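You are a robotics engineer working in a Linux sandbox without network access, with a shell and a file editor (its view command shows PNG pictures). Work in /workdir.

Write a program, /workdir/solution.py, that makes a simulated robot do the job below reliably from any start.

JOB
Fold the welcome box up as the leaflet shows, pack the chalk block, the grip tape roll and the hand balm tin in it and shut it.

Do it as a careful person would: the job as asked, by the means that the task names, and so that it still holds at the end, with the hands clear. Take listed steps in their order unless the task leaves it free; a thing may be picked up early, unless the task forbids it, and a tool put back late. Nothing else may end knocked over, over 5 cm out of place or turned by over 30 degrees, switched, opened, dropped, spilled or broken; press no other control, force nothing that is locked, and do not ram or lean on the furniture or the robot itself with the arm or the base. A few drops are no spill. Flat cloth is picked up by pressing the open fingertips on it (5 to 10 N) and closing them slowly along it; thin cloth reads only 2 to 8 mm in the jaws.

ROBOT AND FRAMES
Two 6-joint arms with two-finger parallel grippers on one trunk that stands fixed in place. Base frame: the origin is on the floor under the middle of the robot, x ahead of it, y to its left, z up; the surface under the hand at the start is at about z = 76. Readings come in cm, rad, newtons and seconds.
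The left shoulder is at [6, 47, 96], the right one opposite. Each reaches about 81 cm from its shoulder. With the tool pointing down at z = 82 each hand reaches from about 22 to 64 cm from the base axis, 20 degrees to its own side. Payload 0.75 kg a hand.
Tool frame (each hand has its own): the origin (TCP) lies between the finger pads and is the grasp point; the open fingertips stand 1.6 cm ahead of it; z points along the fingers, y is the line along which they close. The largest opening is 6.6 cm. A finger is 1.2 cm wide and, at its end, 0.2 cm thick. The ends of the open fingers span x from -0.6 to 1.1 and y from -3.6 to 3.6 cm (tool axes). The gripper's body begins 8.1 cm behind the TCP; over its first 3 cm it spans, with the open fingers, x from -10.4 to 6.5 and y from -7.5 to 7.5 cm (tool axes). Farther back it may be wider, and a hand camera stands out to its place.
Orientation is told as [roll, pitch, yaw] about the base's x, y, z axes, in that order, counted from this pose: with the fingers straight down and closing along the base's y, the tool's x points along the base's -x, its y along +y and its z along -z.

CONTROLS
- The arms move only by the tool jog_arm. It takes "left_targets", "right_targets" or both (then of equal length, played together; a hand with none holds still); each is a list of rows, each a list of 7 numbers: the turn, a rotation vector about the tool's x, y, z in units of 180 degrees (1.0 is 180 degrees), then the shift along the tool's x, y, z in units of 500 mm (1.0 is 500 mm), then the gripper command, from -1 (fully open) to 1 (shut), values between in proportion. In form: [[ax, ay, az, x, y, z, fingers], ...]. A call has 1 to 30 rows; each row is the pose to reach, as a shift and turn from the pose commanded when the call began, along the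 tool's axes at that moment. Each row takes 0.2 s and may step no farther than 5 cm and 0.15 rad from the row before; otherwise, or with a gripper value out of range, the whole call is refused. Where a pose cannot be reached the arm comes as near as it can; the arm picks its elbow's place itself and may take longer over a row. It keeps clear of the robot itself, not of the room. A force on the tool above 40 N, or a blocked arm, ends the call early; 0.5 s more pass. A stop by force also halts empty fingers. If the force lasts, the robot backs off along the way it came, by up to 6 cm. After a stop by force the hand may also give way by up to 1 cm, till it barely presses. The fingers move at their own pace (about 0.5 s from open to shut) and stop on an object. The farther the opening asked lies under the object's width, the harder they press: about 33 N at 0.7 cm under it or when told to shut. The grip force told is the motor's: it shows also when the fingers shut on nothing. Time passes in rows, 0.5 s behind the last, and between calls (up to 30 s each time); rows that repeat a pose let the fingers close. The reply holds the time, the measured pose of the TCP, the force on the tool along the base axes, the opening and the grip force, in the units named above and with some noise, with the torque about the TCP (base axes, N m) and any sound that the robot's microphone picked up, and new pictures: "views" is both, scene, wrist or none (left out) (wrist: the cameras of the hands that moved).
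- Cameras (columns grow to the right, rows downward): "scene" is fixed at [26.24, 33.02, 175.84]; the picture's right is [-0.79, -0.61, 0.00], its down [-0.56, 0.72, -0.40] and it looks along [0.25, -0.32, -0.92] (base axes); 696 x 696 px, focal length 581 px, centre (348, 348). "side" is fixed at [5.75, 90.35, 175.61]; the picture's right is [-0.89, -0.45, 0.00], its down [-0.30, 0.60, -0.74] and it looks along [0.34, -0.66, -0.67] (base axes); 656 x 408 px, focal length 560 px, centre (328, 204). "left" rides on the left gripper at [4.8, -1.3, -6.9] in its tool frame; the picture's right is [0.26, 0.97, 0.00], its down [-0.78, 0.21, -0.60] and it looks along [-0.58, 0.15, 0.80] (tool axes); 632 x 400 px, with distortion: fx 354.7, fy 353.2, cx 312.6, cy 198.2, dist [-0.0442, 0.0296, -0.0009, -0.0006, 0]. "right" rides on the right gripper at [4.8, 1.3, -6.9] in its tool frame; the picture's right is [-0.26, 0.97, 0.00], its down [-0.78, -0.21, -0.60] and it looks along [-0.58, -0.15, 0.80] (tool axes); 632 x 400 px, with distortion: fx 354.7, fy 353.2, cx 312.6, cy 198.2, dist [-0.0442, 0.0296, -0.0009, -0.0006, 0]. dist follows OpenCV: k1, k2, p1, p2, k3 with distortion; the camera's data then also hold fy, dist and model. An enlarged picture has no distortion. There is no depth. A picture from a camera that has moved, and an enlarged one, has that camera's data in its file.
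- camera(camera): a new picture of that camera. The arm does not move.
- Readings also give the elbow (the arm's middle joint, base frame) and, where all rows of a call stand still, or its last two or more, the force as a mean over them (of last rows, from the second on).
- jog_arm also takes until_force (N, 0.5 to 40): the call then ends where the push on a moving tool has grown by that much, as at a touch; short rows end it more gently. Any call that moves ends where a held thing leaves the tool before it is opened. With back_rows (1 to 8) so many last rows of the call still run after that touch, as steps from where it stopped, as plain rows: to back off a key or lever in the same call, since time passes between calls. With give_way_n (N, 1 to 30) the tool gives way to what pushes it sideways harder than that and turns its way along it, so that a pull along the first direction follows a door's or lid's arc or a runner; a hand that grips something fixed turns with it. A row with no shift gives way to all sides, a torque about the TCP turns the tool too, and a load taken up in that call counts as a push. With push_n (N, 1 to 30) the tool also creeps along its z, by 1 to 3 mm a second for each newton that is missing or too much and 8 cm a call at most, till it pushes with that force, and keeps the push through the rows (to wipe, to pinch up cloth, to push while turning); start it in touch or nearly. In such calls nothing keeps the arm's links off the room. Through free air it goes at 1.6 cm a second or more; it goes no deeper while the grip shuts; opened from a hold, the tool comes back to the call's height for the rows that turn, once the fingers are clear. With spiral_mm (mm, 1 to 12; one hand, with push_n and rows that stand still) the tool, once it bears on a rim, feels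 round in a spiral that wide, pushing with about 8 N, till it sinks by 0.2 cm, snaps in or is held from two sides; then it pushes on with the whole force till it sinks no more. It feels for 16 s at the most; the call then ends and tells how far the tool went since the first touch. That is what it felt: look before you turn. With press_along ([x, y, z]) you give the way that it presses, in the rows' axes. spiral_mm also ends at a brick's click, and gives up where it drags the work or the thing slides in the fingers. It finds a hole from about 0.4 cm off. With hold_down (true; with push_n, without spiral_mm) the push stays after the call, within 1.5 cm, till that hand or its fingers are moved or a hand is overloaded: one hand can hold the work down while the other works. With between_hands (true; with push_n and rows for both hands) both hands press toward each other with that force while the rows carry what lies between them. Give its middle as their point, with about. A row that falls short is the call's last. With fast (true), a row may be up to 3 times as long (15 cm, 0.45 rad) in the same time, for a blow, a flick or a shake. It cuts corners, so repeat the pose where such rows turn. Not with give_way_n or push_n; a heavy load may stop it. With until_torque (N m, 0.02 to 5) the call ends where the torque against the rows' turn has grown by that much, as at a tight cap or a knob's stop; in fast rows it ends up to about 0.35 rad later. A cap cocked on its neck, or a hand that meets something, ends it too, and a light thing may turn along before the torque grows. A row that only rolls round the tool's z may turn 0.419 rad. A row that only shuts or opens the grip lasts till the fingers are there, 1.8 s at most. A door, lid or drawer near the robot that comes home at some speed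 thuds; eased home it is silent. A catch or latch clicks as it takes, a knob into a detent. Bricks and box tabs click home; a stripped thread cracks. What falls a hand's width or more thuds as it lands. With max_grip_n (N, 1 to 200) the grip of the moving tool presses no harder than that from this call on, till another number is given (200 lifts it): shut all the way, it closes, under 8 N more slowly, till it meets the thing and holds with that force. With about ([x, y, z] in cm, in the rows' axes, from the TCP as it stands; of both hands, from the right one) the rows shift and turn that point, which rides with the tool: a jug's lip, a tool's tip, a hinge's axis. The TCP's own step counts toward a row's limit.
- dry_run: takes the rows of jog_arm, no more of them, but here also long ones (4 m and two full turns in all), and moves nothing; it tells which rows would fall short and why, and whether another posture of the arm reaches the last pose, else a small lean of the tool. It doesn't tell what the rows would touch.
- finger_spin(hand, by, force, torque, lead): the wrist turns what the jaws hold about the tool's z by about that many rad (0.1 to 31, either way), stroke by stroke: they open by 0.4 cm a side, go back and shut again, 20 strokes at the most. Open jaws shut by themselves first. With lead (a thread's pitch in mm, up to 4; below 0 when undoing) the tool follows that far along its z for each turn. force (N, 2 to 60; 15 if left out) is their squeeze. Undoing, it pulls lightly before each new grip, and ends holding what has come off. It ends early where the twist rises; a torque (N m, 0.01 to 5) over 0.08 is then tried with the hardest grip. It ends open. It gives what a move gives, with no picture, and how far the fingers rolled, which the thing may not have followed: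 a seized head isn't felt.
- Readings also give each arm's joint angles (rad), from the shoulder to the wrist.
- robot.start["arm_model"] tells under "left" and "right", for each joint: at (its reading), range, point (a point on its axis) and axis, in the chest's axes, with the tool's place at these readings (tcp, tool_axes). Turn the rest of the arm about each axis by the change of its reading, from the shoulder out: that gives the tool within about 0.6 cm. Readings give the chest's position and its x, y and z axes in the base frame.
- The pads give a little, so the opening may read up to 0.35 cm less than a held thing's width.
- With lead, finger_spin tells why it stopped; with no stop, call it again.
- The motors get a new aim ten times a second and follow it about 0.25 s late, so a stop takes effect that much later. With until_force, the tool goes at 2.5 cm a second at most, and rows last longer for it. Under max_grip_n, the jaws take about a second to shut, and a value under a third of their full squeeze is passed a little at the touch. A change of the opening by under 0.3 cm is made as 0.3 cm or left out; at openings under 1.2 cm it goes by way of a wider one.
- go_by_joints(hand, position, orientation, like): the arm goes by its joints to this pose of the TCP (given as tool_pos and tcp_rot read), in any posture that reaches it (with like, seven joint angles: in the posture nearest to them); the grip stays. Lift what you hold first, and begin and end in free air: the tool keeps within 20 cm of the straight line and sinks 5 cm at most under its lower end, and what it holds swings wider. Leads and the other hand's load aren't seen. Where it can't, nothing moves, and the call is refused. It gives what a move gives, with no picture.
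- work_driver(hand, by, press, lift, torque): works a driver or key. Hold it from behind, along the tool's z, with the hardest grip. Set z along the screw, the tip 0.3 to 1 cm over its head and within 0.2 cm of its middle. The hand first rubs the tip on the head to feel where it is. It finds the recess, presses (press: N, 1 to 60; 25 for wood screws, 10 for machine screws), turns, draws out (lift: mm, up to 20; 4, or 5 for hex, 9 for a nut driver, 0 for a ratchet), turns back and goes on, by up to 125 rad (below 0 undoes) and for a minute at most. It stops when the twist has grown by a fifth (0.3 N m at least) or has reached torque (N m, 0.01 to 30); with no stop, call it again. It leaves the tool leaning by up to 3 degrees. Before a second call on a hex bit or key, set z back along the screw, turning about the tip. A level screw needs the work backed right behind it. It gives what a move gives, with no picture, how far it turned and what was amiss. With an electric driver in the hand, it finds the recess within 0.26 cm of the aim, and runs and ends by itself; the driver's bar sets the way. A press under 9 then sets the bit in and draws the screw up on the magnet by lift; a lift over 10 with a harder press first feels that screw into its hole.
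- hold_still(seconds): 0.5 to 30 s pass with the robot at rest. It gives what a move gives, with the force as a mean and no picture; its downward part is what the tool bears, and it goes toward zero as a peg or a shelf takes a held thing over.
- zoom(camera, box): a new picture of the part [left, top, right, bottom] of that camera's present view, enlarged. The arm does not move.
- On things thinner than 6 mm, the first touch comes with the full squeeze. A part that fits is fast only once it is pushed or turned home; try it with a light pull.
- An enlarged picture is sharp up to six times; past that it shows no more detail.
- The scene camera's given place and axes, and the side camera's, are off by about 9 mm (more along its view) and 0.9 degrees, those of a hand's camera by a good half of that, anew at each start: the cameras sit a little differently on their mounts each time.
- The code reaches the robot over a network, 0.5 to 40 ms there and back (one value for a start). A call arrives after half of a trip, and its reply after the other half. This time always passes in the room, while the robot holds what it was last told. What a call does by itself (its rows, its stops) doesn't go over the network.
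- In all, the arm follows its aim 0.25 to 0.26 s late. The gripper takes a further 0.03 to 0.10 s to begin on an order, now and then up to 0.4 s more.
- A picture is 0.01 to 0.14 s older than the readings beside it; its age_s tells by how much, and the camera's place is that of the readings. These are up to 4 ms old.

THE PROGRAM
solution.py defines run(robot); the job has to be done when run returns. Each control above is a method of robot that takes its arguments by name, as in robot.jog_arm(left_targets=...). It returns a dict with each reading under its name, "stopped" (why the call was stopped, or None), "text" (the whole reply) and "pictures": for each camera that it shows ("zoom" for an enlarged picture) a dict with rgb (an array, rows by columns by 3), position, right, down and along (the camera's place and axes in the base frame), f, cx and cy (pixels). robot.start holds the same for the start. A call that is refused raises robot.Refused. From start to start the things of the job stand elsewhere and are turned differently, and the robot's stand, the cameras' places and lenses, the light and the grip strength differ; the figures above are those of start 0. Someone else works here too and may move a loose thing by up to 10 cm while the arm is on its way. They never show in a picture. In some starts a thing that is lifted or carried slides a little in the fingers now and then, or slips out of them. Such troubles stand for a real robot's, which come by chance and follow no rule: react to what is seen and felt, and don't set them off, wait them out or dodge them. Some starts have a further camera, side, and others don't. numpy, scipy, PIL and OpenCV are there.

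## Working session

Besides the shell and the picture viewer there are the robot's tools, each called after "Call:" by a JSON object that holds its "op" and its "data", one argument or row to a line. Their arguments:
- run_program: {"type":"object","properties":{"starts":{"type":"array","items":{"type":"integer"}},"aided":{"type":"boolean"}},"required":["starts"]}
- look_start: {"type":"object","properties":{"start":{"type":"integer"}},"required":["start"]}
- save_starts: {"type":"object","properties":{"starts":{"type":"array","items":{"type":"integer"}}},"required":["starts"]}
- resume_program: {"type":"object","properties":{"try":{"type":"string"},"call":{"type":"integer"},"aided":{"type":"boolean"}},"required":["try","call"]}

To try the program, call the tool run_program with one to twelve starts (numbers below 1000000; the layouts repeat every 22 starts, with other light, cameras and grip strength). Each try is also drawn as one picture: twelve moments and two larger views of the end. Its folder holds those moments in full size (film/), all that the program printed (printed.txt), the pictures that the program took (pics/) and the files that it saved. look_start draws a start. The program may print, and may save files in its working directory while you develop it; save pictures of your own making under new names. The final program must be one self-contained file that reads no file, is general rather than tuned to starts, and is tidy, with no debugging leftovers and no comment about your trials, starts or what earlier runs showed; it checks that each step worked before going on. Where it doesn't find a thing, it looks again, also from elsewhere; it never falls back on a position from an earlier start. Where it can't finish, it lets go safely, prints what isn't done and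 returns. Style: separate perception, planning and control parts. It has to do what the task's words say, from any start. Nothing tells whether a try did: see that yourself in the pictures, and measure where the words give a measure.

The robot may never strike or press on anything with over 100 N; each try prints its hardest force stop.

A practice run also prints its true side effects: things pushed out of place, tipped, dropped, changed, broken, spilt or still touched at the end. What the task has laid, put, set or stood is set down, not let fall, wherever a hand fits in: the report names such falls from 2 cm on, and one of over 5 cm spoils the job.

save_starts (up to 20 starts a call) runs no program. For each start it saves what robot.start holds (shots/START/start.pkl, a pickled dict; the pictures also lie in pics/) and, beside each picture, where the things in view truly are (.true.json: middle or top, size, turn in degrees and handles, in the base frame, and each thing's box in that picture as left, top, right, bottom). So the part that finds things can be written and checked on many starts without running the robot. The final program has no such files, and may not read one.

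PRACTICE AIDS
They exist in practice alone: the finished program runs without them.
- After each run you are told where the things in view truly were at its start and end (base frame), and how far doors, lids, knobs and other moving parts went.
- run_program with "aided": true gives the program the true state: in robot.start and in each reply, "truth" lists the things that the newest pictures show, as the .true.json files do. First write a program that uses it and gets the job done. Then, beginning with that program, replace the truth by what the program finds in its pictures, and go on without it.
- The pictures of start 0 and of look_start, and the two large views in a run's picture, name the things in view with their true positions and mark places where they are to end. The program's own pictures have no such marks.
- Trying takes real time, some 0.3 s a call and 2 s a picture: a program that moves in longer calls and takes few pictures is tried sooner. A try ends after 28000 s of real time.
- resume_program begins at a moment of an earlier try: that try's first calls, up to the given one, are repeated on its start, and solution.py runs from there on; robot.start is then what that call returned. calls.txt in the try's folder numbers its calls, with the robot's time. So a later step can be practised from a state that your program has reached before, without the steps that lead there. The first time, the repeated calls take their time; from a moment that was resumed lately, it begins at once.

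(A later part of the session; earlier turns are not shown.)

```bash
cd /workdir; cat c_plan.py d_hand.py
```

```text
# ----------------------------------------------------------------------------------------------
# Planning
# ----------------------------------------------------------------------------------------------

class Step:
    """A pose of the fingertips, with the opening asked for and the force that they are to push with."""

    def __init__(self, tip, axes, opening=None, force=(0.0, 0.0, 0.0)):
        self.tip, self.axes, self.opening, self.force = np.array(tip, float), axes, opening, np.array(force, float)

    def shifted(self, shift, opening=None):
        return Step(self.tip + shift, self.axes, self.opening if opening is None else opening)

    def turned(self, pivot, axis, degrees):
        rotation = about(axis, degrees)
        return Step(pivot + rotation @ (self.tip - pivot), rotation @ self.axes, self.opening, self.force)

    def using(self, opening=None, force=None):
        return Step(self.tip, self.axes, self.opening if opening is None else opening,
                    self.force if force is None else force)


def ease(model, steps):
    """How far the arm stays from its limits (rad) along the steps; below 0 where it can't follow them."""
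    least, q = np.inf, None
    for step in steps:
        q = model.joints(step.tip, step.axes, q)
        least = min(least, model.margin(q))
        if least < 0:
            break
    return least


def easiest(model, plans):
    """Of choices, each with its steps, the first that leaves the arm room to spare, or else the most room."""
    merits = {choice: min(ease(model, steps), 0.3) for choice, steps in plans.items()}
    best = max(merits, key=merits.get)
    if merits[best] < 0:
        raise Trouble('the %s arm cannot reach' % model.hand)
    return best


def view_from(model, target, twist, distance, lean=0.0, roll=0.0, lowest=TABLE + 9):
    """A pose from which the hand's camera sees the target past its fingers; twist 0 looks away from the shoulder."""
    outward = unit((target - model.shoulder) * [1, 1, 0])
    axes = about(UP, atan2d(outward[1], outward[0]) + twist) @ about([1, 0, 0], roll) @ about([0, 1, 0], lean) @ DOWN
    sight = axes @ model.mount[1] @ unit([0.0, -0.15, 1.0])
    tip = target - distance * sight + axes @ (TIP - model.mount[0])
    if tip[0] < 26:
        return None
    tip = np.maximum(tip, [30, -np.inf, max(lowest, TABLE + 9)])
    for _ in range(40):
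        if ease(model, [Step(tip, axes)]) > 0.1:
            return Step(tip, axes, OPEN)
        tip = tip - unit((tip - model.shoulder) * [1, 1, 0])
    return None


def slide_route(clutter, box, goal, shoulder):
    """Places of the box on a way to about the goal, on which it keeps off the clutter as well as it can."""
    def apart(point):
        return np.square(TableMap.PLACES - point[:2]).sum(2)

    yaws = box.yaw + wrap(goal.yaw - box.yaw) * np.clip(np.linspace(-0.2, 1.1, 16), 0, 1)
    costs, too_far = [1e4 * apart(box.origin)], 20 * np.maximum(np.sqrt(apart(shoulder)) - 53, 0) ** 2
    for yaw in yaws:
        shape = cv2.blur(TableMap.stamp(box.moved(0, 0, yaw)).astype('f4'), (7, 7))
        reached = costs[-1]
        for axis in (0, 1):
            reached = np.min([np.roll(reached, step, axis) + 0.5 * step ** 2 for step in range(-8, 9)], 0)
        costs.append(reached + too_far + 0.5 * cv2.filter2D(clutter, -1, shape, borderType=cv2.BORDER_REPLICATE))
    route, pull = [goal], 40.0
    for cost, yaw in zip(costs[::-1], yaws[::-1]):
        cell = np.unravel_index((cost + pull * apart(route[-1].origin)).argmin(), cost.shape)
        route.append(box.moved(*TableMap.PLACES[cell], yaw))
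        pull = 0.5 / TableMap.CELL ** 2
    return route[:0:-1]


class Jaws:
    """Poses of jaws that close across a crease; the hand faces either way along it and may lean that way."""

    def __init__(self, box, name, facing, lean=0.0, along=0.0):
        pivot, self.axis, self.out = box.crease(name)
        self.pivot, self.rise = pivot + along * self.axis, np.cross(self.axis, self.out)
        self.facing, self.lean = facing, lean

    def towards(self, angle):
        """The way that the flap points when it is bent by this angle."""
        return self.out * cosd(angle) + self.rise * sind(angle)

    def middle(self, out, up, angle, opening, force=(0, 0, 0)):
        """The jaws, parallel to a flap at this angle, with the middle between the tips here."""
        tip = self.pivot + out * self.out + up * self.rise + 0.57 * abs(sind(self.lean)) * self.towards(angle)
        axes = axes_from(-self.towards(angle), self.facing * self.axis) @ about([0, 1, 0], self.lean)
        return Step(tip, axes, opening, force)

    def inner(self, out, up, angle, gap, opening=None, force=(0, 0, 0)):
        """The same with the inner fingertip here and the outer one a gap away."""
        step = self.middle(out, up, angle, gap if opening is None else opening, force)
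        step.tip += gap / 2 * self.towards(angle - 90)
        return step


LEVEL = 90 - atan2d(CARD, OPEN)
STEEPEST, FIRM, LIGHT = 43.0, 15.0, 8.0


class Flap:
    """A flap seen along its crease."""

    def __init__(self, name, width):
        self.name, self.width = name, width

    def point(self, angle, radius=None, outside=0.0):
        """How far out from the crease and up a point of the flap is: its edge, unless a radius is given."""
        along = heading(angle)[:2]
        return (self.width if radius is None else radius) * along + outside * np.array([along[1], -along[0]])


SHAPES = {name: Flap(name, width) for name, width in (
    ('left side', 4.31), ('right side', 4.31), ('left wing', 3.51), ('right wing', 3.51), ('flap', 3.46), ('top', 4.75),
    ('front', 4.46))}


def pinch(jaws, flap, start, overhang=0.0, top=57.0):
    """The jaws squeeze a flat flap between its edge and the card behind the crease, and roll over the inner tip.
    Returns the steps down to the card, and the steps of the stroke by the flap's angle."""
    out, deep = flap.point(start)
    behind, low = OPEN - 0.15 - out - overhang, CARD / 2
    push, inner, stroke = -FIRM * (UP + 0.25 * jaws.out), -behind - 0.45, {}
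    for angle in np.arange(start, top + 1, 3.0):
        out, up = flap.point(angle) + (behind, 0)
        gap = math.sqrt(out ** 2 + up ** 2 - deep ** 2)
        roll = atan2d(up, out) - atan2d(deep, gap)
        stroke[angle] = jaws.inner(inner - 0.01 * (angle - start), low + 0.2 * sind(roll), LEVEL + 0.3 + roll, gap, force=push)
    return [jaws.inner(inner + 0.8, low + 1.5, LEVEL - 1.5, OPEN), jaws.inner(inner + 0.7, low + 0.2, LEVEL - 1.5, OPEN),
            jaws.inner(inner, low + 0.17, LEVEL - 1.5, OPEN), jaws.inner(inner, low, LEVEL - 0.5, OPEN, force=push / 2),
            jaws.inner(inner, low, LEVEL, OPEN, force=push)], stroke


def sweep(jaws, flap, start, top):
    """The inner tip stays on the card behind the crease while the outer finger bends a raised flap on.
    Returns the steps down to the card, and the steps of the stroke by the flap's angle."""
    def face(angle, radius=None):
        return flap.point(angle, radius, CARD / 2) - (0, CARD / 2)

    def rolled(angle, deep):
        """The roll at which the outer tip reaches so far past the flap's edge."""
        out, up = face(angle) + (anchor, 0)
        on_edge = atan2d(up, out) - math.degrees(math.asin(min(deep / math.hypot(out, up), 1)))
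        if on_edge + 90 < angle or math.hypot(out, up) < deep:
            return atan2d(up - deep * sind(angle), out - deep * cosd(angle))
        return on_edge

    out, up = face(start)
    deep, stroke = min(0.62 * flap.width, up), {}
    anchor = min(math.sqrt((OPEN - 0.45) ** 2 + deep ** 2 - up ** 2) - out, flap.width + 0.3)
    for angle in np.linspace(start, min(top, 146), math.ceil((min(top, 146) - start) / 4) + 1):
        out, up = face(angle) + (anchor, 0)
        rolling = rolled(angle, deep)
        roll = min(max(rolling, min(angle - 68, rolled(angle, 0.42 * flap.width))), STEEPEST)
        gap = room = out * cosd(roll) + up * sind(roll)
        if roll + 90 < angle:
            gap = (out * sind(angle) - up * cosd(angle)) / sind(angle - roll)
        if gap < 1.3 or room < 0.25 or (rolling > STEEPEST and angle - roll < 62):
            break
        wedged = np.clip((70 - angle + roll) / 30, 0, 1)
        press = FIRM - 3 * (1 - wedged)
        stroke[angle] = jaws.inner(-anchor, CARD / 2 + 0.2 * sind(roll), 90 + roll, gap, gap - 0.5 * wedged, -press * UP)
        if len(stroke) == 1:
            down = jaws.inner(-anchor, CARD / 2, 90 + roll, OPEN, force=-press * UP)
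        reached, outer = angle, gap * heading(roll)[:2] - (anchor, 0)
    if 137 < reached < top - 2:
        radius = min((outer - face(reached, 0)) @ heading(reached)[:2], flap.width - 0.8)
        for angle in np.linspace(reached, top, math.ceil((top - reached) / 3) + 1)[1:]:
            share = min((angle - reached) / 15, 1)
            inner = np.array([-anchor - share * (flap.width + 1.2 - anchor), 0.1 + 0.6 * share])
            across = face(angle, radius) - inner
            stroke[angle] = jaws.inner(inner[0], inner[1] + CARD / 2, 90 + atan2d(across[1], across[0]), norm(across),
                                       force=-min(20 / radius, FIRM) * UP)
    return [down.shifted(-5.5 * down.axes[:, 2]), down.shifted(0.3 * UP), down], stroke


def holding_up(jaws, start):
    """The inner tip stays on the base, leaning back out of the inner wall's way, while the outer finger stands the
    front wall up. Returns the steps down to the card, and those of the stroke."""
    def corner(angle):
        return SHAPES['front'].point(angle, None, CARD / 2) - (0, CARD / 2)

    anchor, steps = OPEN - 0.3 - corner(start)[0], []
    for angle, roll in np.linspace((start, 0), (86, 40), 12):
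        gap = (corner(angle) + (anchor, 0)) @ heading(roll)[:2]
        steps.append(jaws.inner(-anchor, CARD / 2 + 0.2 * sind(roll), 90 + roll, gap, gap - 0.3 * (roll < 20), -13 * UP))
    down = jaws.inner(-anchor, CARD / 2 + 0.1, 92, OPEN)
    return [down.shifted(5.5 * UP), down.shifted(0.3 * UP), down.using(force=-13 * UP)], steps


def prodding(point, push, axes, force=0.0):
    """The shut fingertips touch a point of a surface, with whichever corner leads in the way of the push."""
    return Step(point - push * (np.abs(push @ axes)[:2] @ (0.58, 0.2)), axes, 0, force * push)


def rolled_wall(box, angle, front=90):
    """The box with its front wall upright and the inner wall turned so far over."""
    return box.bent({'front': front, 'top': min(angle, 90), 'inner': max(angle - 90, 0)})


def pressing_over(box, tilt, lean):
    """Shut fingertips press the inner wall down near its edge: level, which lets the ears slip back under it, and
    on over them."""
    axes = box.axes @ about([1, 0, 0], tilt) @ about([0, 1, 0], -lean) @ about(UP, 90) @ DOWN
    steps = []
    for angle, force in ((62, 0), (80, 1), (94, 1.5), (84, 0), (94, 1.5), (84, 0), (94, 1.5), (107, 4)):
        wall = rolled_wall(box, angle, 85)
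        steps.append(prodding(wall.on('inner', -5.0, -15.75, 0), wall.placing('inner')[0][:, 2], axes, force))
    return steps


def squeezing(box, jaws):
    """The inner fingertip takes the inner wall on down while the outer finger closes in on the front wall.
    Returns the steps down to the wall, and those of the stroke."""
    steps = []
    for angle, place, clear, force in ((110, 15.35, 0.5, 0), (118, 15.35, 0.3, 2), (127, 15.35, 0.2, 3), (136, 15.35, 0.15, 3),
                                       (145, 15.5, 0.1, 3), (147, 16.2, 0.1, 3)):
        tip = rolled_wall(box, angle, 88).on('inner', 0, -place, 0) - jaws.pivot
        steps.append(jaws.inner(tip @ jaws.out, tip[2], 90, 0.25 + clear - tip @ jaws.out, force=-force * UP))
    steps.append(jaws.inner(tip @ jaws.out, 0.25, 90, steps[-1].opening))
    return [steps[0].shifted(4 * UP, steps[0].opening + 1), steps[0].shifted(0.5 * UP)], steps


def towing(route, name, facing):
    """The jaws shut on an upright wall and take the box along the route."""
    held = [Jaws(box, name, facing).middle(0, 1.2, 90, 0) for box in route]
    around = Jaws(route[0], name, facing).middle(2.15 * cosd(route[0].angles[name]), 1.4, 90, 5.0)
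    return [around.shifted(5 * UP), around], held, [held[-1].using(3.0), held[-1].shifted(5 * UP, 3.0)]


def ear_sweep(box, name, facing, start, top):
    """One tip stays on the base beside the side wall while the other finger carries an ear round towards it.
    Returns the steps down to the card, and the steps of the stroke by the ear's angle."""
    pivot, axis, out = box.crease(name)
    hinge = pivot + 1.9 * axis * np.sign(axis[2])
    inward = unit(np.cross(axis, out) * [1, 1, 0])
    anchor, lean, half_width = np.array([-4.2, 2.1]), 6.0, 1.2

    def pose(finger, force):
        way = unit(finger - anchor)
        across, gap = way[0] * out + way[1] * inward, norm(finger - anchor) + 4.1 * sind(lean)
        closing = across * cosd(lean) + UP * sind(lean)
        tip = (hinge + anchor[0] * out + anchor[1] * inward) * [1, 1, 0] + (TABLE + CARD) * UP + gap / 2 * closing
        return Step(tip, axes_from(across * sind(lean) - UP * cosd(lean), facing * np.cross(UP, across)), gap, force)

    def finger_at(angle, clear):
        along, normal = np.array([cosd(angle), sind(angle)]), np.array([sind(angle), -cosd(angle)])
        for radius in np.arange(3.4, 0.5, -0.05):
            finger = radius * along
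            for _ in range(3):
                finger = radius * along + (CARD / 2 + clear + half_width * abs(unit(finger - anchor) @ along)) * normal
            if norm(finger - anchor) < OPEN - 0.45:
                break
        return finger

    down = pose(finger_at(start, 0.6), (0, 0, 0))
    stroke = {angle: pose(finger_at(angle, 0), -LIGHT * UP) for angle in np.linspace(start, top, math.ceil((top - start) / 5) + 1)}
    stroke = {angle: step for angle, step in stroke.items() if step.opening > 1.3}
    return [down.shifted(-5.5 * down.axes[:, 2]), down.shifted(0.3 * UP), down.using(force=-LIGHT * UP)], stroke


def from_the_front(box, tilt, lean):
    """The right hand's axes when it points into the box over the front wall, closing along that wall."""
    return box.axes @ about([1, 0, 0], tilt) @ about([0, 1, 0], -lean) @ about(UP, 90) @ DOWN


def pinning(box, tilt, lean):
    """Shut fingertips press on the top of the front wall."""
    point, axes = box.at(5, -6.8, 4.62), from_the_front(box, tilt, lean)
    return [prodding(point + 0.4 * UP, -UP, axes), prodding(point, -UP, axes, 12)]


def lifting(box, facing, lean):
    """The jaws shut on the tuck flap and carry it up and forward, and the lid and the back wall with it."""
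    def holding(raised, angle, opening):
        return Jaws(raised, 'flap', facing, facing * lean, -4.0).middle(*SHAPES['flap'].point(angle, 1.0), angle, opening)

    around = holding(box, box.angles['flap'], 2.2)
    steps = [holding(box.bent({'back': 90 * share, 'lid': 18 * share}), box.angles['flap'] - 15 * share, 0)
             for share in np.linspace(0, 1, 13)]
    return [around.shifted(-5 * around.axes[:, 2]), around], steps

# ----------------------------------------------------------------------------------------------
# Control: moving one arm
# ----------------------------------------------------------------------------------------------

class Hand:
    """Moves the fingertips along steps, leading each joint by its sag, its dead band and its load."""

    def __init__(self, robot, name):
        self.robot, self.name, self.reply = robot, name, robot.start
        self.model = ArmModel(name, robot.start)
        self.q = self.model.read_joints(self.reply)
        self.aim, self.band, self.force, self.opening = None, np.zeros(6), np.zeros(3), OPEN
        self.jarred = False

    @property
    def gap(self):
        return self.reply[self.name + '_grip_width']

    @property
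    def squeeze(self):
        return self.reply[self.name + '_gripper_force']

    @property
    def meant(self):
        return Step(*self.model.tip(self.q), self.opening, self.force)

    @property
    def actual(self):
        return Step(*self.model.tip(self.model.read_joints(self.reply)), self.opening)

    @property
    def lag(self):
        return self.actual.tip - self.meant.tip

    def adopt(self, aim):
        """The robot now aims at this pose, and is where its readings say."""
        self.aim, self.q, self.force = aim, self.model.read_joints(self.reply), np.zeros(3)
        sag, band = self.model.slack(self.q)
        aimed = self.model.nominal_joints(*aim, near=self.q)
        self.band = np.zeros(6) if aimed is None else np.clip((aimed - self.q - sag) / band, -1, 1)

    def place_by_joints(self, tcp, axes):
        """Goes to a pose as the readings tell it, which also settles where the robot aims."""
        orientation = Rotation.from_matrix(axes @ DOWN).as_euler('xyz')
        self.reply = self.robot.go_by_joints(hand=self.name, position=tcp.tolist(), orientation=orientation.tolist())
        self.adopt((tcp, axes))
        self.jarred = False

    def rows(self, steps, pace):
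        """For each row: the pose to aim at, the opening, and the joints, dead bands and force that go with it."""
        model, rows = self.model, []
        last, q, band, force = self.meant, self.q, self.band, self.force
        for step in steps:
            twist = turn_vector(last.axes.T @ step.axes)
            count = math.ceil(max(norm(step.tip - last.tip) / pace, norm(twist) / min(0.11, 0.02 + pace / 10),
                                  norm(step.force - last.force) / 6, 1e-3))
            opening = last.opening if step.opening is None else step.opening
            for share in np.arange(1, count + 1) / count:
                new = model.joints(last.tip + share * (step.tip - last.tip), last.axes @ turn(share * twist), q)
                if new is None:
                    raise Trouble('the %s arm cannot reach' % self.name)
                push = last.force + share * (step.force - last.force)
                sag, width = model.slack(new)
                lead = model.wind_up(new, push)
                swung = np.clip(band + (new - q + 0.1 * (lead - model.wind_up(new, force))) / 4e-4, -1, 1)
                if np.abs((swung - band) * width).max() > 0.012:
                    aim = q + model.slack(q)[0] + width * swung + model.wind_up(q, force)
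                    rows.append((model.nominal(aim), rows[-1][1] if rows else self.opening, q, swung, force))
                q, band, force = new, swung, push
                rows.append((model.nominal(q + sag + width * band + lead), opening, q, band, force))
            last = step.using(opening)
        return rows

    def follow(self, steps, pace=1.0, wait=0, **options):
        """Plays the steps, about so many cm a row, then waits so many rows; tells whether nothing stopped them."""
        rows = self.rows(steps, pace)
        rows += rows[-1:] * wait
        for first in range(0, len(rows), 30):
            batch, (tcp, axes) = rows[first:first + 30], self.aim
            targets = [[*(turn_vector(axes.T @ to_axes) / np.pi).tolist(), *((to - tcp) @ axes / 50).tolist(),
                        float(np.clip(1 - 2 * opening / OPEN, -1, 1))] for (to, to_axes), opening, *_ in batch]
            self.reply = self.robot.jog_arm(**{self.name + '_targets': targets}, views='none', **options)
            self.aim, self.opening, self.q, self.band, self.force = batch[-1]
            if 'out of reach' in self.reply['text']:
                self.place_by_joints(*self.model.read_pose(self.reply))
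                raise Trouble('the %s arm cannot reach' % self.name)
            if self.reply['stopped']:
                self.opening = self.opening if self.squeeze > 10 else self.gap
                q = self.model.read_joints(self.reply)
                self.adopt(self.model.nominal(q + self.model.slack(q)[0] * ('held thing' in self.reply['stopped'])))
                self.jarred = True
                return False
        return True

    def grip(self, opening, wait=3, **options):
        return self.follow([self.meant.using(opening)], wait=wait, **options)

    def let_go(self, opening, distance=6.0):
        """Eases off, opens, and draws the fingers out along their length, even if a stop comes between."""
        here = self.actual
        eased = here.shifted((0.2 + abs(here.axes[2, 1]) * (opening - self.gap) / 2) * UP)
        for _ in range(4):
            if self.follow([eased, eased.using(opening)], wait=1) and self.follow(
                    [eased.shifted(-distance * here.axes[:, 2], opening)], pace=1.5):
                return
        raise Trouble('the %s hand is stuck' % self.name)

    def way_to(self, goal, height):
        """Steps up to a height, across with the wrist turning the way that its joints allow, and down to the goal."""
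        start = self.meant.using(force=np.zeros(3))
        end = self.model.joints(goal.tip, goal.axes)
        if end is None:
            raise Trouble('the %s arm cannot reach' % self.name)
        first, last = start.tip + UP * max(height - start.tip[2], 0), goal.tip + UP * max(height - goal.tip[2], 0)
        steps = [Step(first, start.axes)]
        count = math.ceil(max(np.abs(end - self.q).max() / 0.3, norm(last - first) / 10, 1))
        for share in np.arange(1, count + 1) / count:
            tip, axes = self.model.tip(self.q + share * (end - self.q))
            tip[2] = first[2] + share * (last[2] - first[2])
            steps.append(Step(tip, axes, goal.opening))
        for step in steps:
            for _ in range(20):
                if ease(self.model, [step]) < 0:
                    step.tip -= 0.5 * unit((step.tip - self.model.shoulder) * [1, 1, 0])
        return steps + [goal]

    def travel(self, goal, height=TABLE + 9, **options):
        if self.jarred:
            self.follow(self.way_to(goal, height)[:1], pace=2.0, wait=1)
            self.place_by_joints(*self.aim)
        return self.follow(self.way_to(goal, height), pace=3.5, **options)
```

```bash
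cd /workdir; cat e_job.py; echo ------; cat e.py; echo ------; cat e_roll.py; echo -----; cat dev.py; cat mk.py lg.sh
```

```text
# ----------------------------------------------------------------------------------------------
# Control: the job
# ----------------------------------------------------------------------------------------------

class Job:
    def __init__(self, robot):
        self.robot = robot
        self.left, self.right = Hand(robot, 'left'), Hand(robot, 'right')
        self.tracker = self.clutter = None

    @property
    def box(self):
        return self.tracker.box

    def park(self, *hands):
        for hand in hands:
            side = hand.model.side
            hand.place_by_joints(np.array([25.0, -72 * side, 106]), about(UP, -45 * side) @ DOWN)

    def view(self, camera, reply=None):
        return self.tracker.view_of(camera, self.robot.camera(camera=camera)['pictures'][camera], reply)

    def look(self, hand, pose=None):
        """Takes a picture with a hand's camera, from a pose if one is given; tells whether the box was made out."""
        if pose is not None:
            hand.travel(pose, max(self.box.height + 3, TABLE + 9), wait=1)
        return self.tracker.observe(self.view(hand.name, hand.reply))

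    def inspect(self, target, *names):
        """Looks at a point of the box, from ever other places, until the box and these creases are made out."""
        hand, seen = self.left, False
        for twist in (0, -80, 80, -40, 40, -120):
            pose = view_from(hand.model, target, twist, 26, 10, lowest=self.box.height + 3)
            seen |= bool(pose) and self.look(hand, pose)
            if seen and all(self.tracker.doubt(name) < 2 for name in names):
                return
        if not seen:
            raise Trouble('the box is not made out')

    def survey(self):
        self.park(self.left, self.right)
        self.tracker = Tracker({'left': self.left.model, 'right': self.right.model}, Box(45, 20, 0))
        view = self.view('scene')
        self.tracker.expect(TableMap(view, view.given).find(self.box, np.arange(-180, 180, 4.0)))
        self.tracker.observe(view)
        self.clutter = TableMap(view, self.tracker.pose_of(view)).clutter(self.box)

    def calibrate(self, hand, target, views):
        for twist, lean, roll in views:
            pose = view_from(hand.model, target, twist, 24, lean, roll, self.box.height + 3)
            if pose:
                self.look(hand, pose)

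    def tow(self, name, goal):
        hand = self.left
        route = [self.box] + slide_route(self.clutter, self.box, goal, hand.model.shoulder)
        plans = {facing: towing(route, name, facing) for facing in (1, -1)}
        setting, held, leaving = plans[easiest(hand.model, {facing: plan[1] for facing, plan in plans.items()})]
        hand.travel(setting[0], self.box.height + 2)
        hand.follow(setting[1:], pace=1.5)
        hand.follow(held[:1], wait=3, max_grip_n=20)
        hand.follow(held[1:], pace=1.5)
        hand.follow(leaving[:1], wait=2)
        hand.follow(leaving[1:], pace=2)
        self.tracker.expect(route[-1], 1.5, stirred=2.0)
        self.inspect(self.box.at(0, 3))

    def jaws_for(self, flap):
        """The jaws, facing and leaning the way in which the arm folds a flap most easily."""
        stances = [Jaws(self.box, flap.name, facing, lean) for lean in (0, -12, 12, -24, 24) for facing in (1, -1)]
        return easiest(self.left.model, {jaws: sweep(jaws, flap, 26, 138)[1].values() for jaws in stances})

    def stroke(self, setting, stroke, pinching=False, dwell=0):
        """Sets a tip down, bends a flap, and comes back as far as the flap springs back."""
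        hand, steps = self.left, list(stroke.values())
        hand.travel(setting[0], self.box.height + 2)
        if pinching:
            whole = (hand.follow(setting[1:], pace=0.4, wait=1) and hand.grip(0, wait=5, max_grip_n=8)
                     and hand.follow([step.using(0) for step in steps]))
        else:
            whole = (hand.follow(setting[1:2], pace=1.5) and hand.follow(setting[2:] + steps[:1], pace=0.5, wait=2, max_grip_n=8)
                     and hand.follow([step for angle, step in stroke.items() if angle < 100] or steps[:1], pace=0.5)
                     and hand.follow([step for angle, step in stroke.items() if angle >= 100] or steps[-1:], pace=0.5, wait=1,
                                     max_grip_n=20))
        self.note('bent to %.0f' % max(stroke))
        if whole:
            if dwell:
                self.robot.hold_still(seconds=dwell); self.note('dwelt')
            back = [step.using(force=step.force / 3) for angle, step in stroke.items() if angle > 0.55 * max(stroke) - 12]
            hand.follow(back[::-2])
        hand.let_go(min(hand.gap + 0.8, OPEN))

    def fold_flap(self, name, least, top, dwell=8):
        flap = SHAPES[name]
        for _ in range(9):
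            rest = self.box.angles[name]
            if rest >= least:
                return
            jaws = self.jaws_for(flap)
            if rest < 8:
                overhang = max(4.75 * cosd(self.box.angles['top']), 0) if name == 'front' else 0.0
                self.stroke(*pinch(jaws, flap, max(rest, 0), overhang), pinching=True)
            else:
                self.stroke(*sweep(jaws, flap, rest, top), dwell=dwell)
            self.tracker.expect(self.box, 1.0, [((name,), 0, 110)] + [(('top',), 55, 105)] * (name == 'front'), 1.0)
            self.inspect(jaws.pivot - 3 * jaws.out, name)
        raise Trouble('the %s does not stay up' % name)

    def roll_over(self):
        left, right, box = self.left, self.right, self.box
        jaws = Jaws(box, 'front', 1, 20, -4.5)
        setting, holding = holding_up(jaws, box.angles['front'])
        plans = {(roll, lean): pressing_over(box, roll, lean) for roll in range(10, 45, 5) for lean in (25, 32)}
        choice = easiest(right.model, plans); pressing = plans[choice]; print(choice, ease(right.model, pressing))
        around, squeeze = squeezing(box, jaws)
        right.travel(pressing[0].shifted(-9 * pressing[0].axes[:, 2]), TABLE + 18)
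        left.travel(setting[0], box.height + 2)
        left.follow(setting[1:2], pace=1.5)
        left.follow(setting[2:] + holding[:1], pace=0.5, wait=2, max_grip_n=8)
        left.follow(holding, pace=0.5, wait=1)
        self.note('held')
        for step in pressing:
            right.follow([step], pace=0.5, wait=1)
            self.note('pressing')
        if right.lag[2] > 1.2:
            raise Trouble('jam')
        left.let_go(OPEN, 5)
        self.note('let go')
        left.follow(around[:1], pace=1.5)
        left.follow(around[1:], wait=1, max_grip_n=200)
        for step in squeeze[:4]:
            left.follow([step], pace=0.4, wait=1)
            self.note('squeezing')
        right.follow([pressing[-1].shifted(-12 * pressing[-1].axes[:, 2])], pace=1.5)
        for step in squeeze[4:]:
            left.follow([step], pace=0.4, wait=1)
            self.note('squeezing')
        left.grip(0, wait=4)
        self.note('squeezed')
        left.let_go(2.5)
        self.note('left')

    def fold_ear(self, name, least, top=145, dwell=0):
        hand = self.left
        for _ in range(3):
            plans = {facing: ear_sweep(self.box, name, facing, self.box.angles[name], top) for facing in (1, -1)}
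            self.stroke(*plans[easiest(hand.model, {facing: plan[1].values() for facing, plan in plans.items()})], dwell=dwell)
            self.tracker.expect(self.box, 1.0, [((name,), 0, 110)], 2.0)
            self.inspect(self.box.crease(name)[0], name)
            if self.box.angles[name] >= least:
                return
        raise Trouble('the %s does not stay in' % name)

    def note(self, what):
        pass
------
def trial(job):
    left, right = job.left, job.right
    VERBOSE[0] = False
    job.fold_ear('left back ear', 84, 150, 8); job.fold_ear('right back ear', 84, 150, 8); save(job, 'ears')
    VERBOSE[0] = True
    box = job.box
    plans = {(t, l): pinning(box, t, l) for t in range(25, 55, 5) for l in (10, 20, 30)}
    c = easiest(right.model, plans); pin = plans[c]; print(c, ease(right.model, pin))
    plans = {(f, l): lifting(box, f, l) for l in (25, 15) for f in (1, -1)}
    c = easiest(left.model, {k: p[0] + p[1] for k, p in plans.items()}); setting, lift = plans[c]; print(c, ease(left.model, lift))
    left.travel(setting[0], box.height + 4)
    right.travel(pin[0].shifted(-9 * pin[0].axes[:, 2], 0), TABLE + 18)
    right.follow(pin[:1], pace=1.5); right.follow(pin[1:], wait=2)
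    left.follow(setting[1:], pace=1.0); left.follow(lift[:1], wait=4, max_grip_n=20); job.note('clamped')
    for i in (3, 6, 9, 12):
        left.follow(lift[i - 2:i + 1], pace=1.0, wait=1); job.multi('lift %d' % i, names=('back', 'lid', 'flap', 'left back ear', 'right back ear'))
    SPY.hold_still(seconds=8)
    left.follow(lift[-2:6:-1], pace=1.0, wait=1); job.multi('back')
    left.grip(3.0); left.follow([lift[7].shifted(-6 * lift[7].axes[:, 2], 3.0)], pace=1.5); job.multi('off')
    right.follow([pin[0], pin[0].shifted(-9 * pin[0].axes[:, 2])], pace=1.5)
    job.tracker.expect(truth_box(job), 0.5, stirred=2.0); job.inspect(job.box.at(0, 5, 4))
------
def trial(job):
    job.tracker.loose = []
    left, right, box = job.left, job.right, job.box
    jaws = Jaws(box, 'front', 1, 20, -2.3)
    setting, holding = holding_up(jaws, box.angles['front'])
    plans = {(tilt, lean): pressing_over(box, tilt, lean) for tilt in range(10, 50, 5) for lean in (25, 32)}
    c = easiest(right.model, plans); pressing = plans[c]; print(c, ease(right.model, pressing))
    right.travel(pressing[0].shifted(-9 * pressing[0].axes[:, 2], 0), TABLE + 18)
    left.travel(setting[0], box.height + 2)
    left.follow(setting[1:2], pace=1.5)
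    left.follow(setting[2:] + holding[:1], pace=0.5, wait=2, max_grip_n=8)
    left.follow(holding, pace=0.5, wait=1); job.note('held')
    right.follow(pressing, pace=0.3, wait=1); job.note('pressing')
    left.let_go(OPEN, 5); job.note('let go')
    around, squeeze = squeezing(box, Jaws(box, 'front', 1, 20, -2.3))
    left.travel(around[0], TABLE + 7)
    left.follow(around[1:] + squeeze[:2], pace=0.4, wait=1, max_grip_n=200); job.note('on it')
    right.follow([pressing[-1].shifted(-12 * pressing[-1].axes[:, 2])], pace=1.5)
    for step in squeeze[2:]:
        left.follow([step], pace=0.3, wait=1); job.note('down')
    save(job, 'floor')
    left.grip(0, wait=6); job.note('squeezed')
    for roll in (6, 0, 6, 0, -4, 0):
        g = left.gap
        left.follow([jaws.middle(0.2 - g / 2, 0.25 + g / 2 * sind(max(roll, 0)), 90 - roll, 0)], pace=0.3, wait=2); job.note('roll %d' % roll)
    SPY.hold_still(seconds=3); job.note('held')
    left.grip(1.6); job.note('eased')
    left.let_go(3.0); job.note('left')
    save(job, 'x'); overview(job)
-----

# ---------------- development harness ----------------
import pickle, base64, zlib
np.set_printoptions(precision=2, suppress=True, linewidth=200)
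TRUE = {'left side': 'left side', 'right side': 'right side', 'front wall': 'front', 'wall top': 'top', 'inner wall': 'inner',
        'back wall': 'back', 'lid': 'lid', 'lid flap': 'flap', 'left lid wing': 'left wing', 'right lid wing': 'right wing'}
SHORT = {n: (''.join(w[0] for w in n.split()) if ' ' in n else n) for n in FLAPS}
import builtins
LOG = open('log.txt', 'w')
def print(*a, **k): builtins.print(*a, file=LOG, flush=True, **k)
class Spy:
    def __init__(s, robot, n=0):
        s.t = 0; s.gaps = {}; s.r, s.start, s.Refused, s.n, s.last, s.log = robot, robot.start, robot.Refused, n, robot.start, []
    def __getattr__(s, k):
        f = getattr(s.r, k)
        def call(**kw):
            r = s.last = f(**kw); s.n += 1; s.t = r.get('t', s.t)
            if 'left_grip_width' in r: s.gaps = {a: b for a, b in r.items() if a not in ('pictures', 'truth', 'text')}
            for l in r['text'].split('\n'):
                if not l.startswith(('t:', 'left_', 'right_', 'chest', 'left joints allow', 'right joints allow', 'stops so far')) and l.strip() and k not in ('camera', 'zoom'): print('  >>', s.n, l[:220])
            return r
        return call
def true_angles(r):
    return {TRUE.get(t['name'][12:], t['name'][12:]): t['now'] for t in r.get('truth', []) if 'now' in t and t['name'].startswith('welcome')}
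def fmt(a): return ' '.join('%s=%.0f' % (SHORT[k], v) for k, v in a.items() if abs(v) > 1.5)
KEEP = [True]
_observe = Tracker.observe
def observe(self, view):
    self.drawing = None; camera = view.camera
    if KEEP[0]: pickle.dump((self.state, self.cover, self.strayed, self.loose, SPY.last, {h: m.__dict__ for h, m in self.models.items()}, SPY.gaps), open('o%03d.pkl' % SPY.n, 'wb'))
    ok = _observe(self, view); im = view.rgb[:, :, ::-1].copy(); r = SPY.last
    if self.drawing:
        for u, s, m in zip(*self.drawing[:3]):
            if s: cv2.circle(im, (int(u[0] + .5), int(u[1] + .5)), 1, (0, 255, 0) if m else (0, 0, 255), -1)
    cv2.imwrite('k%03d.jpg' % SPY.n, im)
    tb = [t for t in r.get('truth', []) if t['name'] == 'welcome box']
    print('%d t%.0f see %s %s %s' % (SPY.n, SPY.t, camera, 'ok' if ok else 'FAIL', np.sum(list(self.support.values()), 0)), self.state[self.POSE].round(1),
          ' '.join('%s=%.0f%s' % (SHORT[k], v, '?' if self.doubt(k) > 3 else '') for k, v in self.box.angles.items() if abs(v) > 1.5),
          *(['| true', tb[0]['centre'][:2], tb[0]['yaw'], 'tilt%s' % tb[0]['tilt'] if tb[0]['tilt'] else ''] if tb else []), fmt(true_angles(r)))
    return ok
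Tracker.observe = observe
_follow = Hand.follow
VERBOSE = [True]
def follow(self, steps, pace=1.0, wait=0, **o):
    ok = _follow(self, steps, pace, wait, **o); r = self.reply
    SPY.log.append((self.name, self.q, self.band, self.force, self.aim, self.model.read_joints(r), r[self.name + '_wrist_force'], r[self.name + '_moment']))
    if VERBOSE[0] and pace < 3: print('   %d %s lag' % (SPY.n, self.name[0]), self.lag, 'F', r[self.name + '_wrist_force'], 'w', self.gap, 'gf', self.squeeze)
    return ok
Hand.follow = follow
def note(self, what, cam='left'):
    r = SPY.camera(camera=cam); cv2.imwrite('k%03d.jpg' % SPY.n, r['pictures'][cam]['rgb'][:, :, ::-1].copy())
    tb = [t for t in r.get('truth', []) if t['name'] == 'welcome box']
    print('%d note %s' % (SPY.n, what), *([tb[0]['centre'], tb[0]['yaw'], tb[0]['tilt']] if tb else []), fmt(true_angles(r)))
Job.note = note
def overview(job, what='', rad=20):
    c = SPY.start['pictures']['scene'] if 'scene' in SPY.start.get('pictures', {}) else job.scene0
    X = job.box.at(0, 2, 3); P = picture_pose(c); l = (X - P[0]) @ P[1]; u = l[:2] / l[2] * c['f'] + c['cx']; k = c['f'] * rad / norm(X - c['position'])
    r = SPY.zoom(camera='scene', box=[int(max(0, u[0] - k)), int(max(0, u[1] - k)), int(min(696, u[0] + k)), int(min(696, u[1] + k))])
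    cv2.imwrite('k%03d.jpg' % SPY.n, r['pictures']['zoom']['rgb'][:, :, ::-1].copy())
    print('%d over %s' % (SPY.n, what), fmt(true_angles(r)))
def save(job, tag):
    keep = [(o, o.robot) for o in (job, job.left, job.right)]
    for o, _ in keep: o.robot = None
    reps = job.left.reply, job.right.reply
    for h in (job.left, job.right): h.reply = {k: v for k, v in h.reply.items() if k not in ('pictures', 'truth')}
    job.tracker.drawing = None
    def plain(o): return {k: v for k, v in o.__dict__.items() if k not in ('model', 'models', 'left', 'right', 'tracker', 'robot')}
    pickle.dump([plain(o) for o in (job, job.left, job.right, job.left.model, job.right.model, job.tracker)], open('s%03d.pkl' % SPY.n, 'wb'))
    for o, r in keep: o.robot = r
    job.left.reply, job.right.reply = reps
    if tag: print('== SAVED', SPY.n, tag)
def begin(robot):
    global SPY
    SPY = Spy(robot, globals().get('RESUME_AT', 0))
    if 'RESUME' not in globals():
        job = Job(SPY); job.scene0 = {k: v for k, v in robot.start['pictures']['scene'].items() if k != 'rgb'}; return job
    objs = [c.__new__(c) for c in (Job, Hand, Hand, ArmModel, ArmModel, Tracker)]
    for o, d in zip(objs, pickle.loads(zlib.decompress(base64.b64decode(RESUME)))): o.__dict__.update(d)
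    job, l, r, lm, rm, tr = objs
    job.left, job.right, job.tracker, l.model, r.model, tr.models = l, r, tr, lm, rm, {'left': lm, 'right': rm}
    job.robot = l.robot = r.robot = SPY
    for h in (l, r): h.__dict__.setdefault('jarred', False)
    t = truth_box(job); off = {k: round(v - job.box.angles[k]) for k, v in t.angles.items() if abs(v - job.box.angles[k]) > 6}
    print('resume off', t.origin - job.box.origin, round(t.yaw - job.box.yaw), off)
    if not globals().get('LAX') and (off or norm(t.origin - job.box.origin) > 1): raise SystemExit('diverged')
    return job
def run(robot):
    job = begin(robot)
    try: trial(job)
    except Exception:
        import traceback; print(traceback.format_exc()[-900:])
    finally: pickle.dump(SPY.log, open('log.pkl', 'wb'))
def probe(job, jaws, n, tag=''):
    hand = job.left; a, m = hand.actual, hand.meant
    r = SPY.camera(camera='left'); cv2.imwrite('k%03d.jpg' % SPY.n, r['pictures']['left']['rgb'][:, :, ::-1].copy())
    t = [t for t in r['truth'] if t['name'] == 'welcome box']; c = np.array(t[0]['centre']) if t else np.zeros(3)
    if not hasattr(jaws, 'c0'): jaws.c0 = c
    y = a.axes[:, 1] * np.sign(a.axes[:, 1] @ jaws.out); A = a.tip - y * hand.gap / 2 - jaws.pivot; B = a.tip + y * hand.gap / 2 - jaws.pivot
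    print('  %d %s A %.2f %.2f B %.2f %.2f tl %.1f w %.2f/%.2f gf %.1f Fz %.0f box %.1f' % (SPY.n, tag, A @ jaws.out, A[2] + .15, B @ jaws.out, B[2] + .15,
          np.degrees(turn_vector(a.axes @ m.axes.T) @ jaws.axis), hand.gap, hand.opening, hand.squeeze, hand.reply['left_wrist_force'][2], (c - jaws.c0) @ jaws.out), fmt({k: v for k, v in true_angles(r).items() if k in n}))

def truth_box(job):
    """the true box in the estimate's frame (dev only)"""
    ang, tb = {}, None
    for cam in ('scene', 'left'):
        r = SPY.camera(camera=cam); ang.update(true_angles(r))
        tb = next((t for t in r.get('truth', []) if t['name'] == 'welcome box'), tb)
    return Box(tb['centre'][0] + 0.8, tb['centre'][1], tb['yaw'], {**job.box.angles, **ang})
def resync(job):
    for h in (job.left, job.right):
        h.reply = SPY.start; h.opening = OPEN; h.place_by_joints(*h.model.read_pose(SPY.start))
    job.tracker.expect(truth_box(job), 0.5, stirred=1.0); job.inspect(job.box.at(0, -3))
_inspect = Job.inspect
def inspect(self, *a, **k):
    _inspect(self, *a, **k); save(self, None)
Job.inspect = inspect
def multi(job, what, cams=('side', 'scene', 'left'), names=('back', 'lid', 'flap', 'left wing', 'right wing', 'top')):
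    ang, tb = {}, None
    for cam in cams:
        r = SPY.camera(camera=cam); ang.update(true_angles(r))
        tb = next((t for t in r.get('truth', []) if t['name'] == 'welcome box'), tb)
        if cam == cams[0]: n = SPY.n; cv2.imwrite('k%03d.jpg' % n, r['pictures'][cam]['rgb'][:, :, ::-1].copy())
    print('%d note %s' % (n, what), *([tb['centre'], tb['yaw'], tb['tilt']] if tb else []), ' '.join('%s=%.0f' % (SHORT[k], ang[k]) for k in names if k in ang))
Job.multi = multi
import sys, base64, zlib
parts = ['a_geo.py', 'b_see.py', 'c_plan.py', 'd_hand.py', 'e_job.py']
s = '\n'.join(open(p).read() for p in parts)
if sys.argv[1:] != ['final']:
    s += open('dev.py').read() + '\n\n' + open('e.py').read()
    if len(sys.argv) > 2:
        s += '\nRESUME_AT = %s\nRESUME = %r\n' % (sys.argv[-1], base64.b64encode(zlib.compress(open('%s/s%03d.pkl' % (sys.argv[1], int(sys.argv[2])), 'rb').read())).decode())
open('solution.py', 'w').write(s); compile(s, 'solution.py', 'exec')
#!/bin/bash
# lg.sh RUN [START] : compact log
cut -c1-${W:-190} runs/$1_start${2:-0}/log.txt | sed "${S:-s/zzz//}"
```

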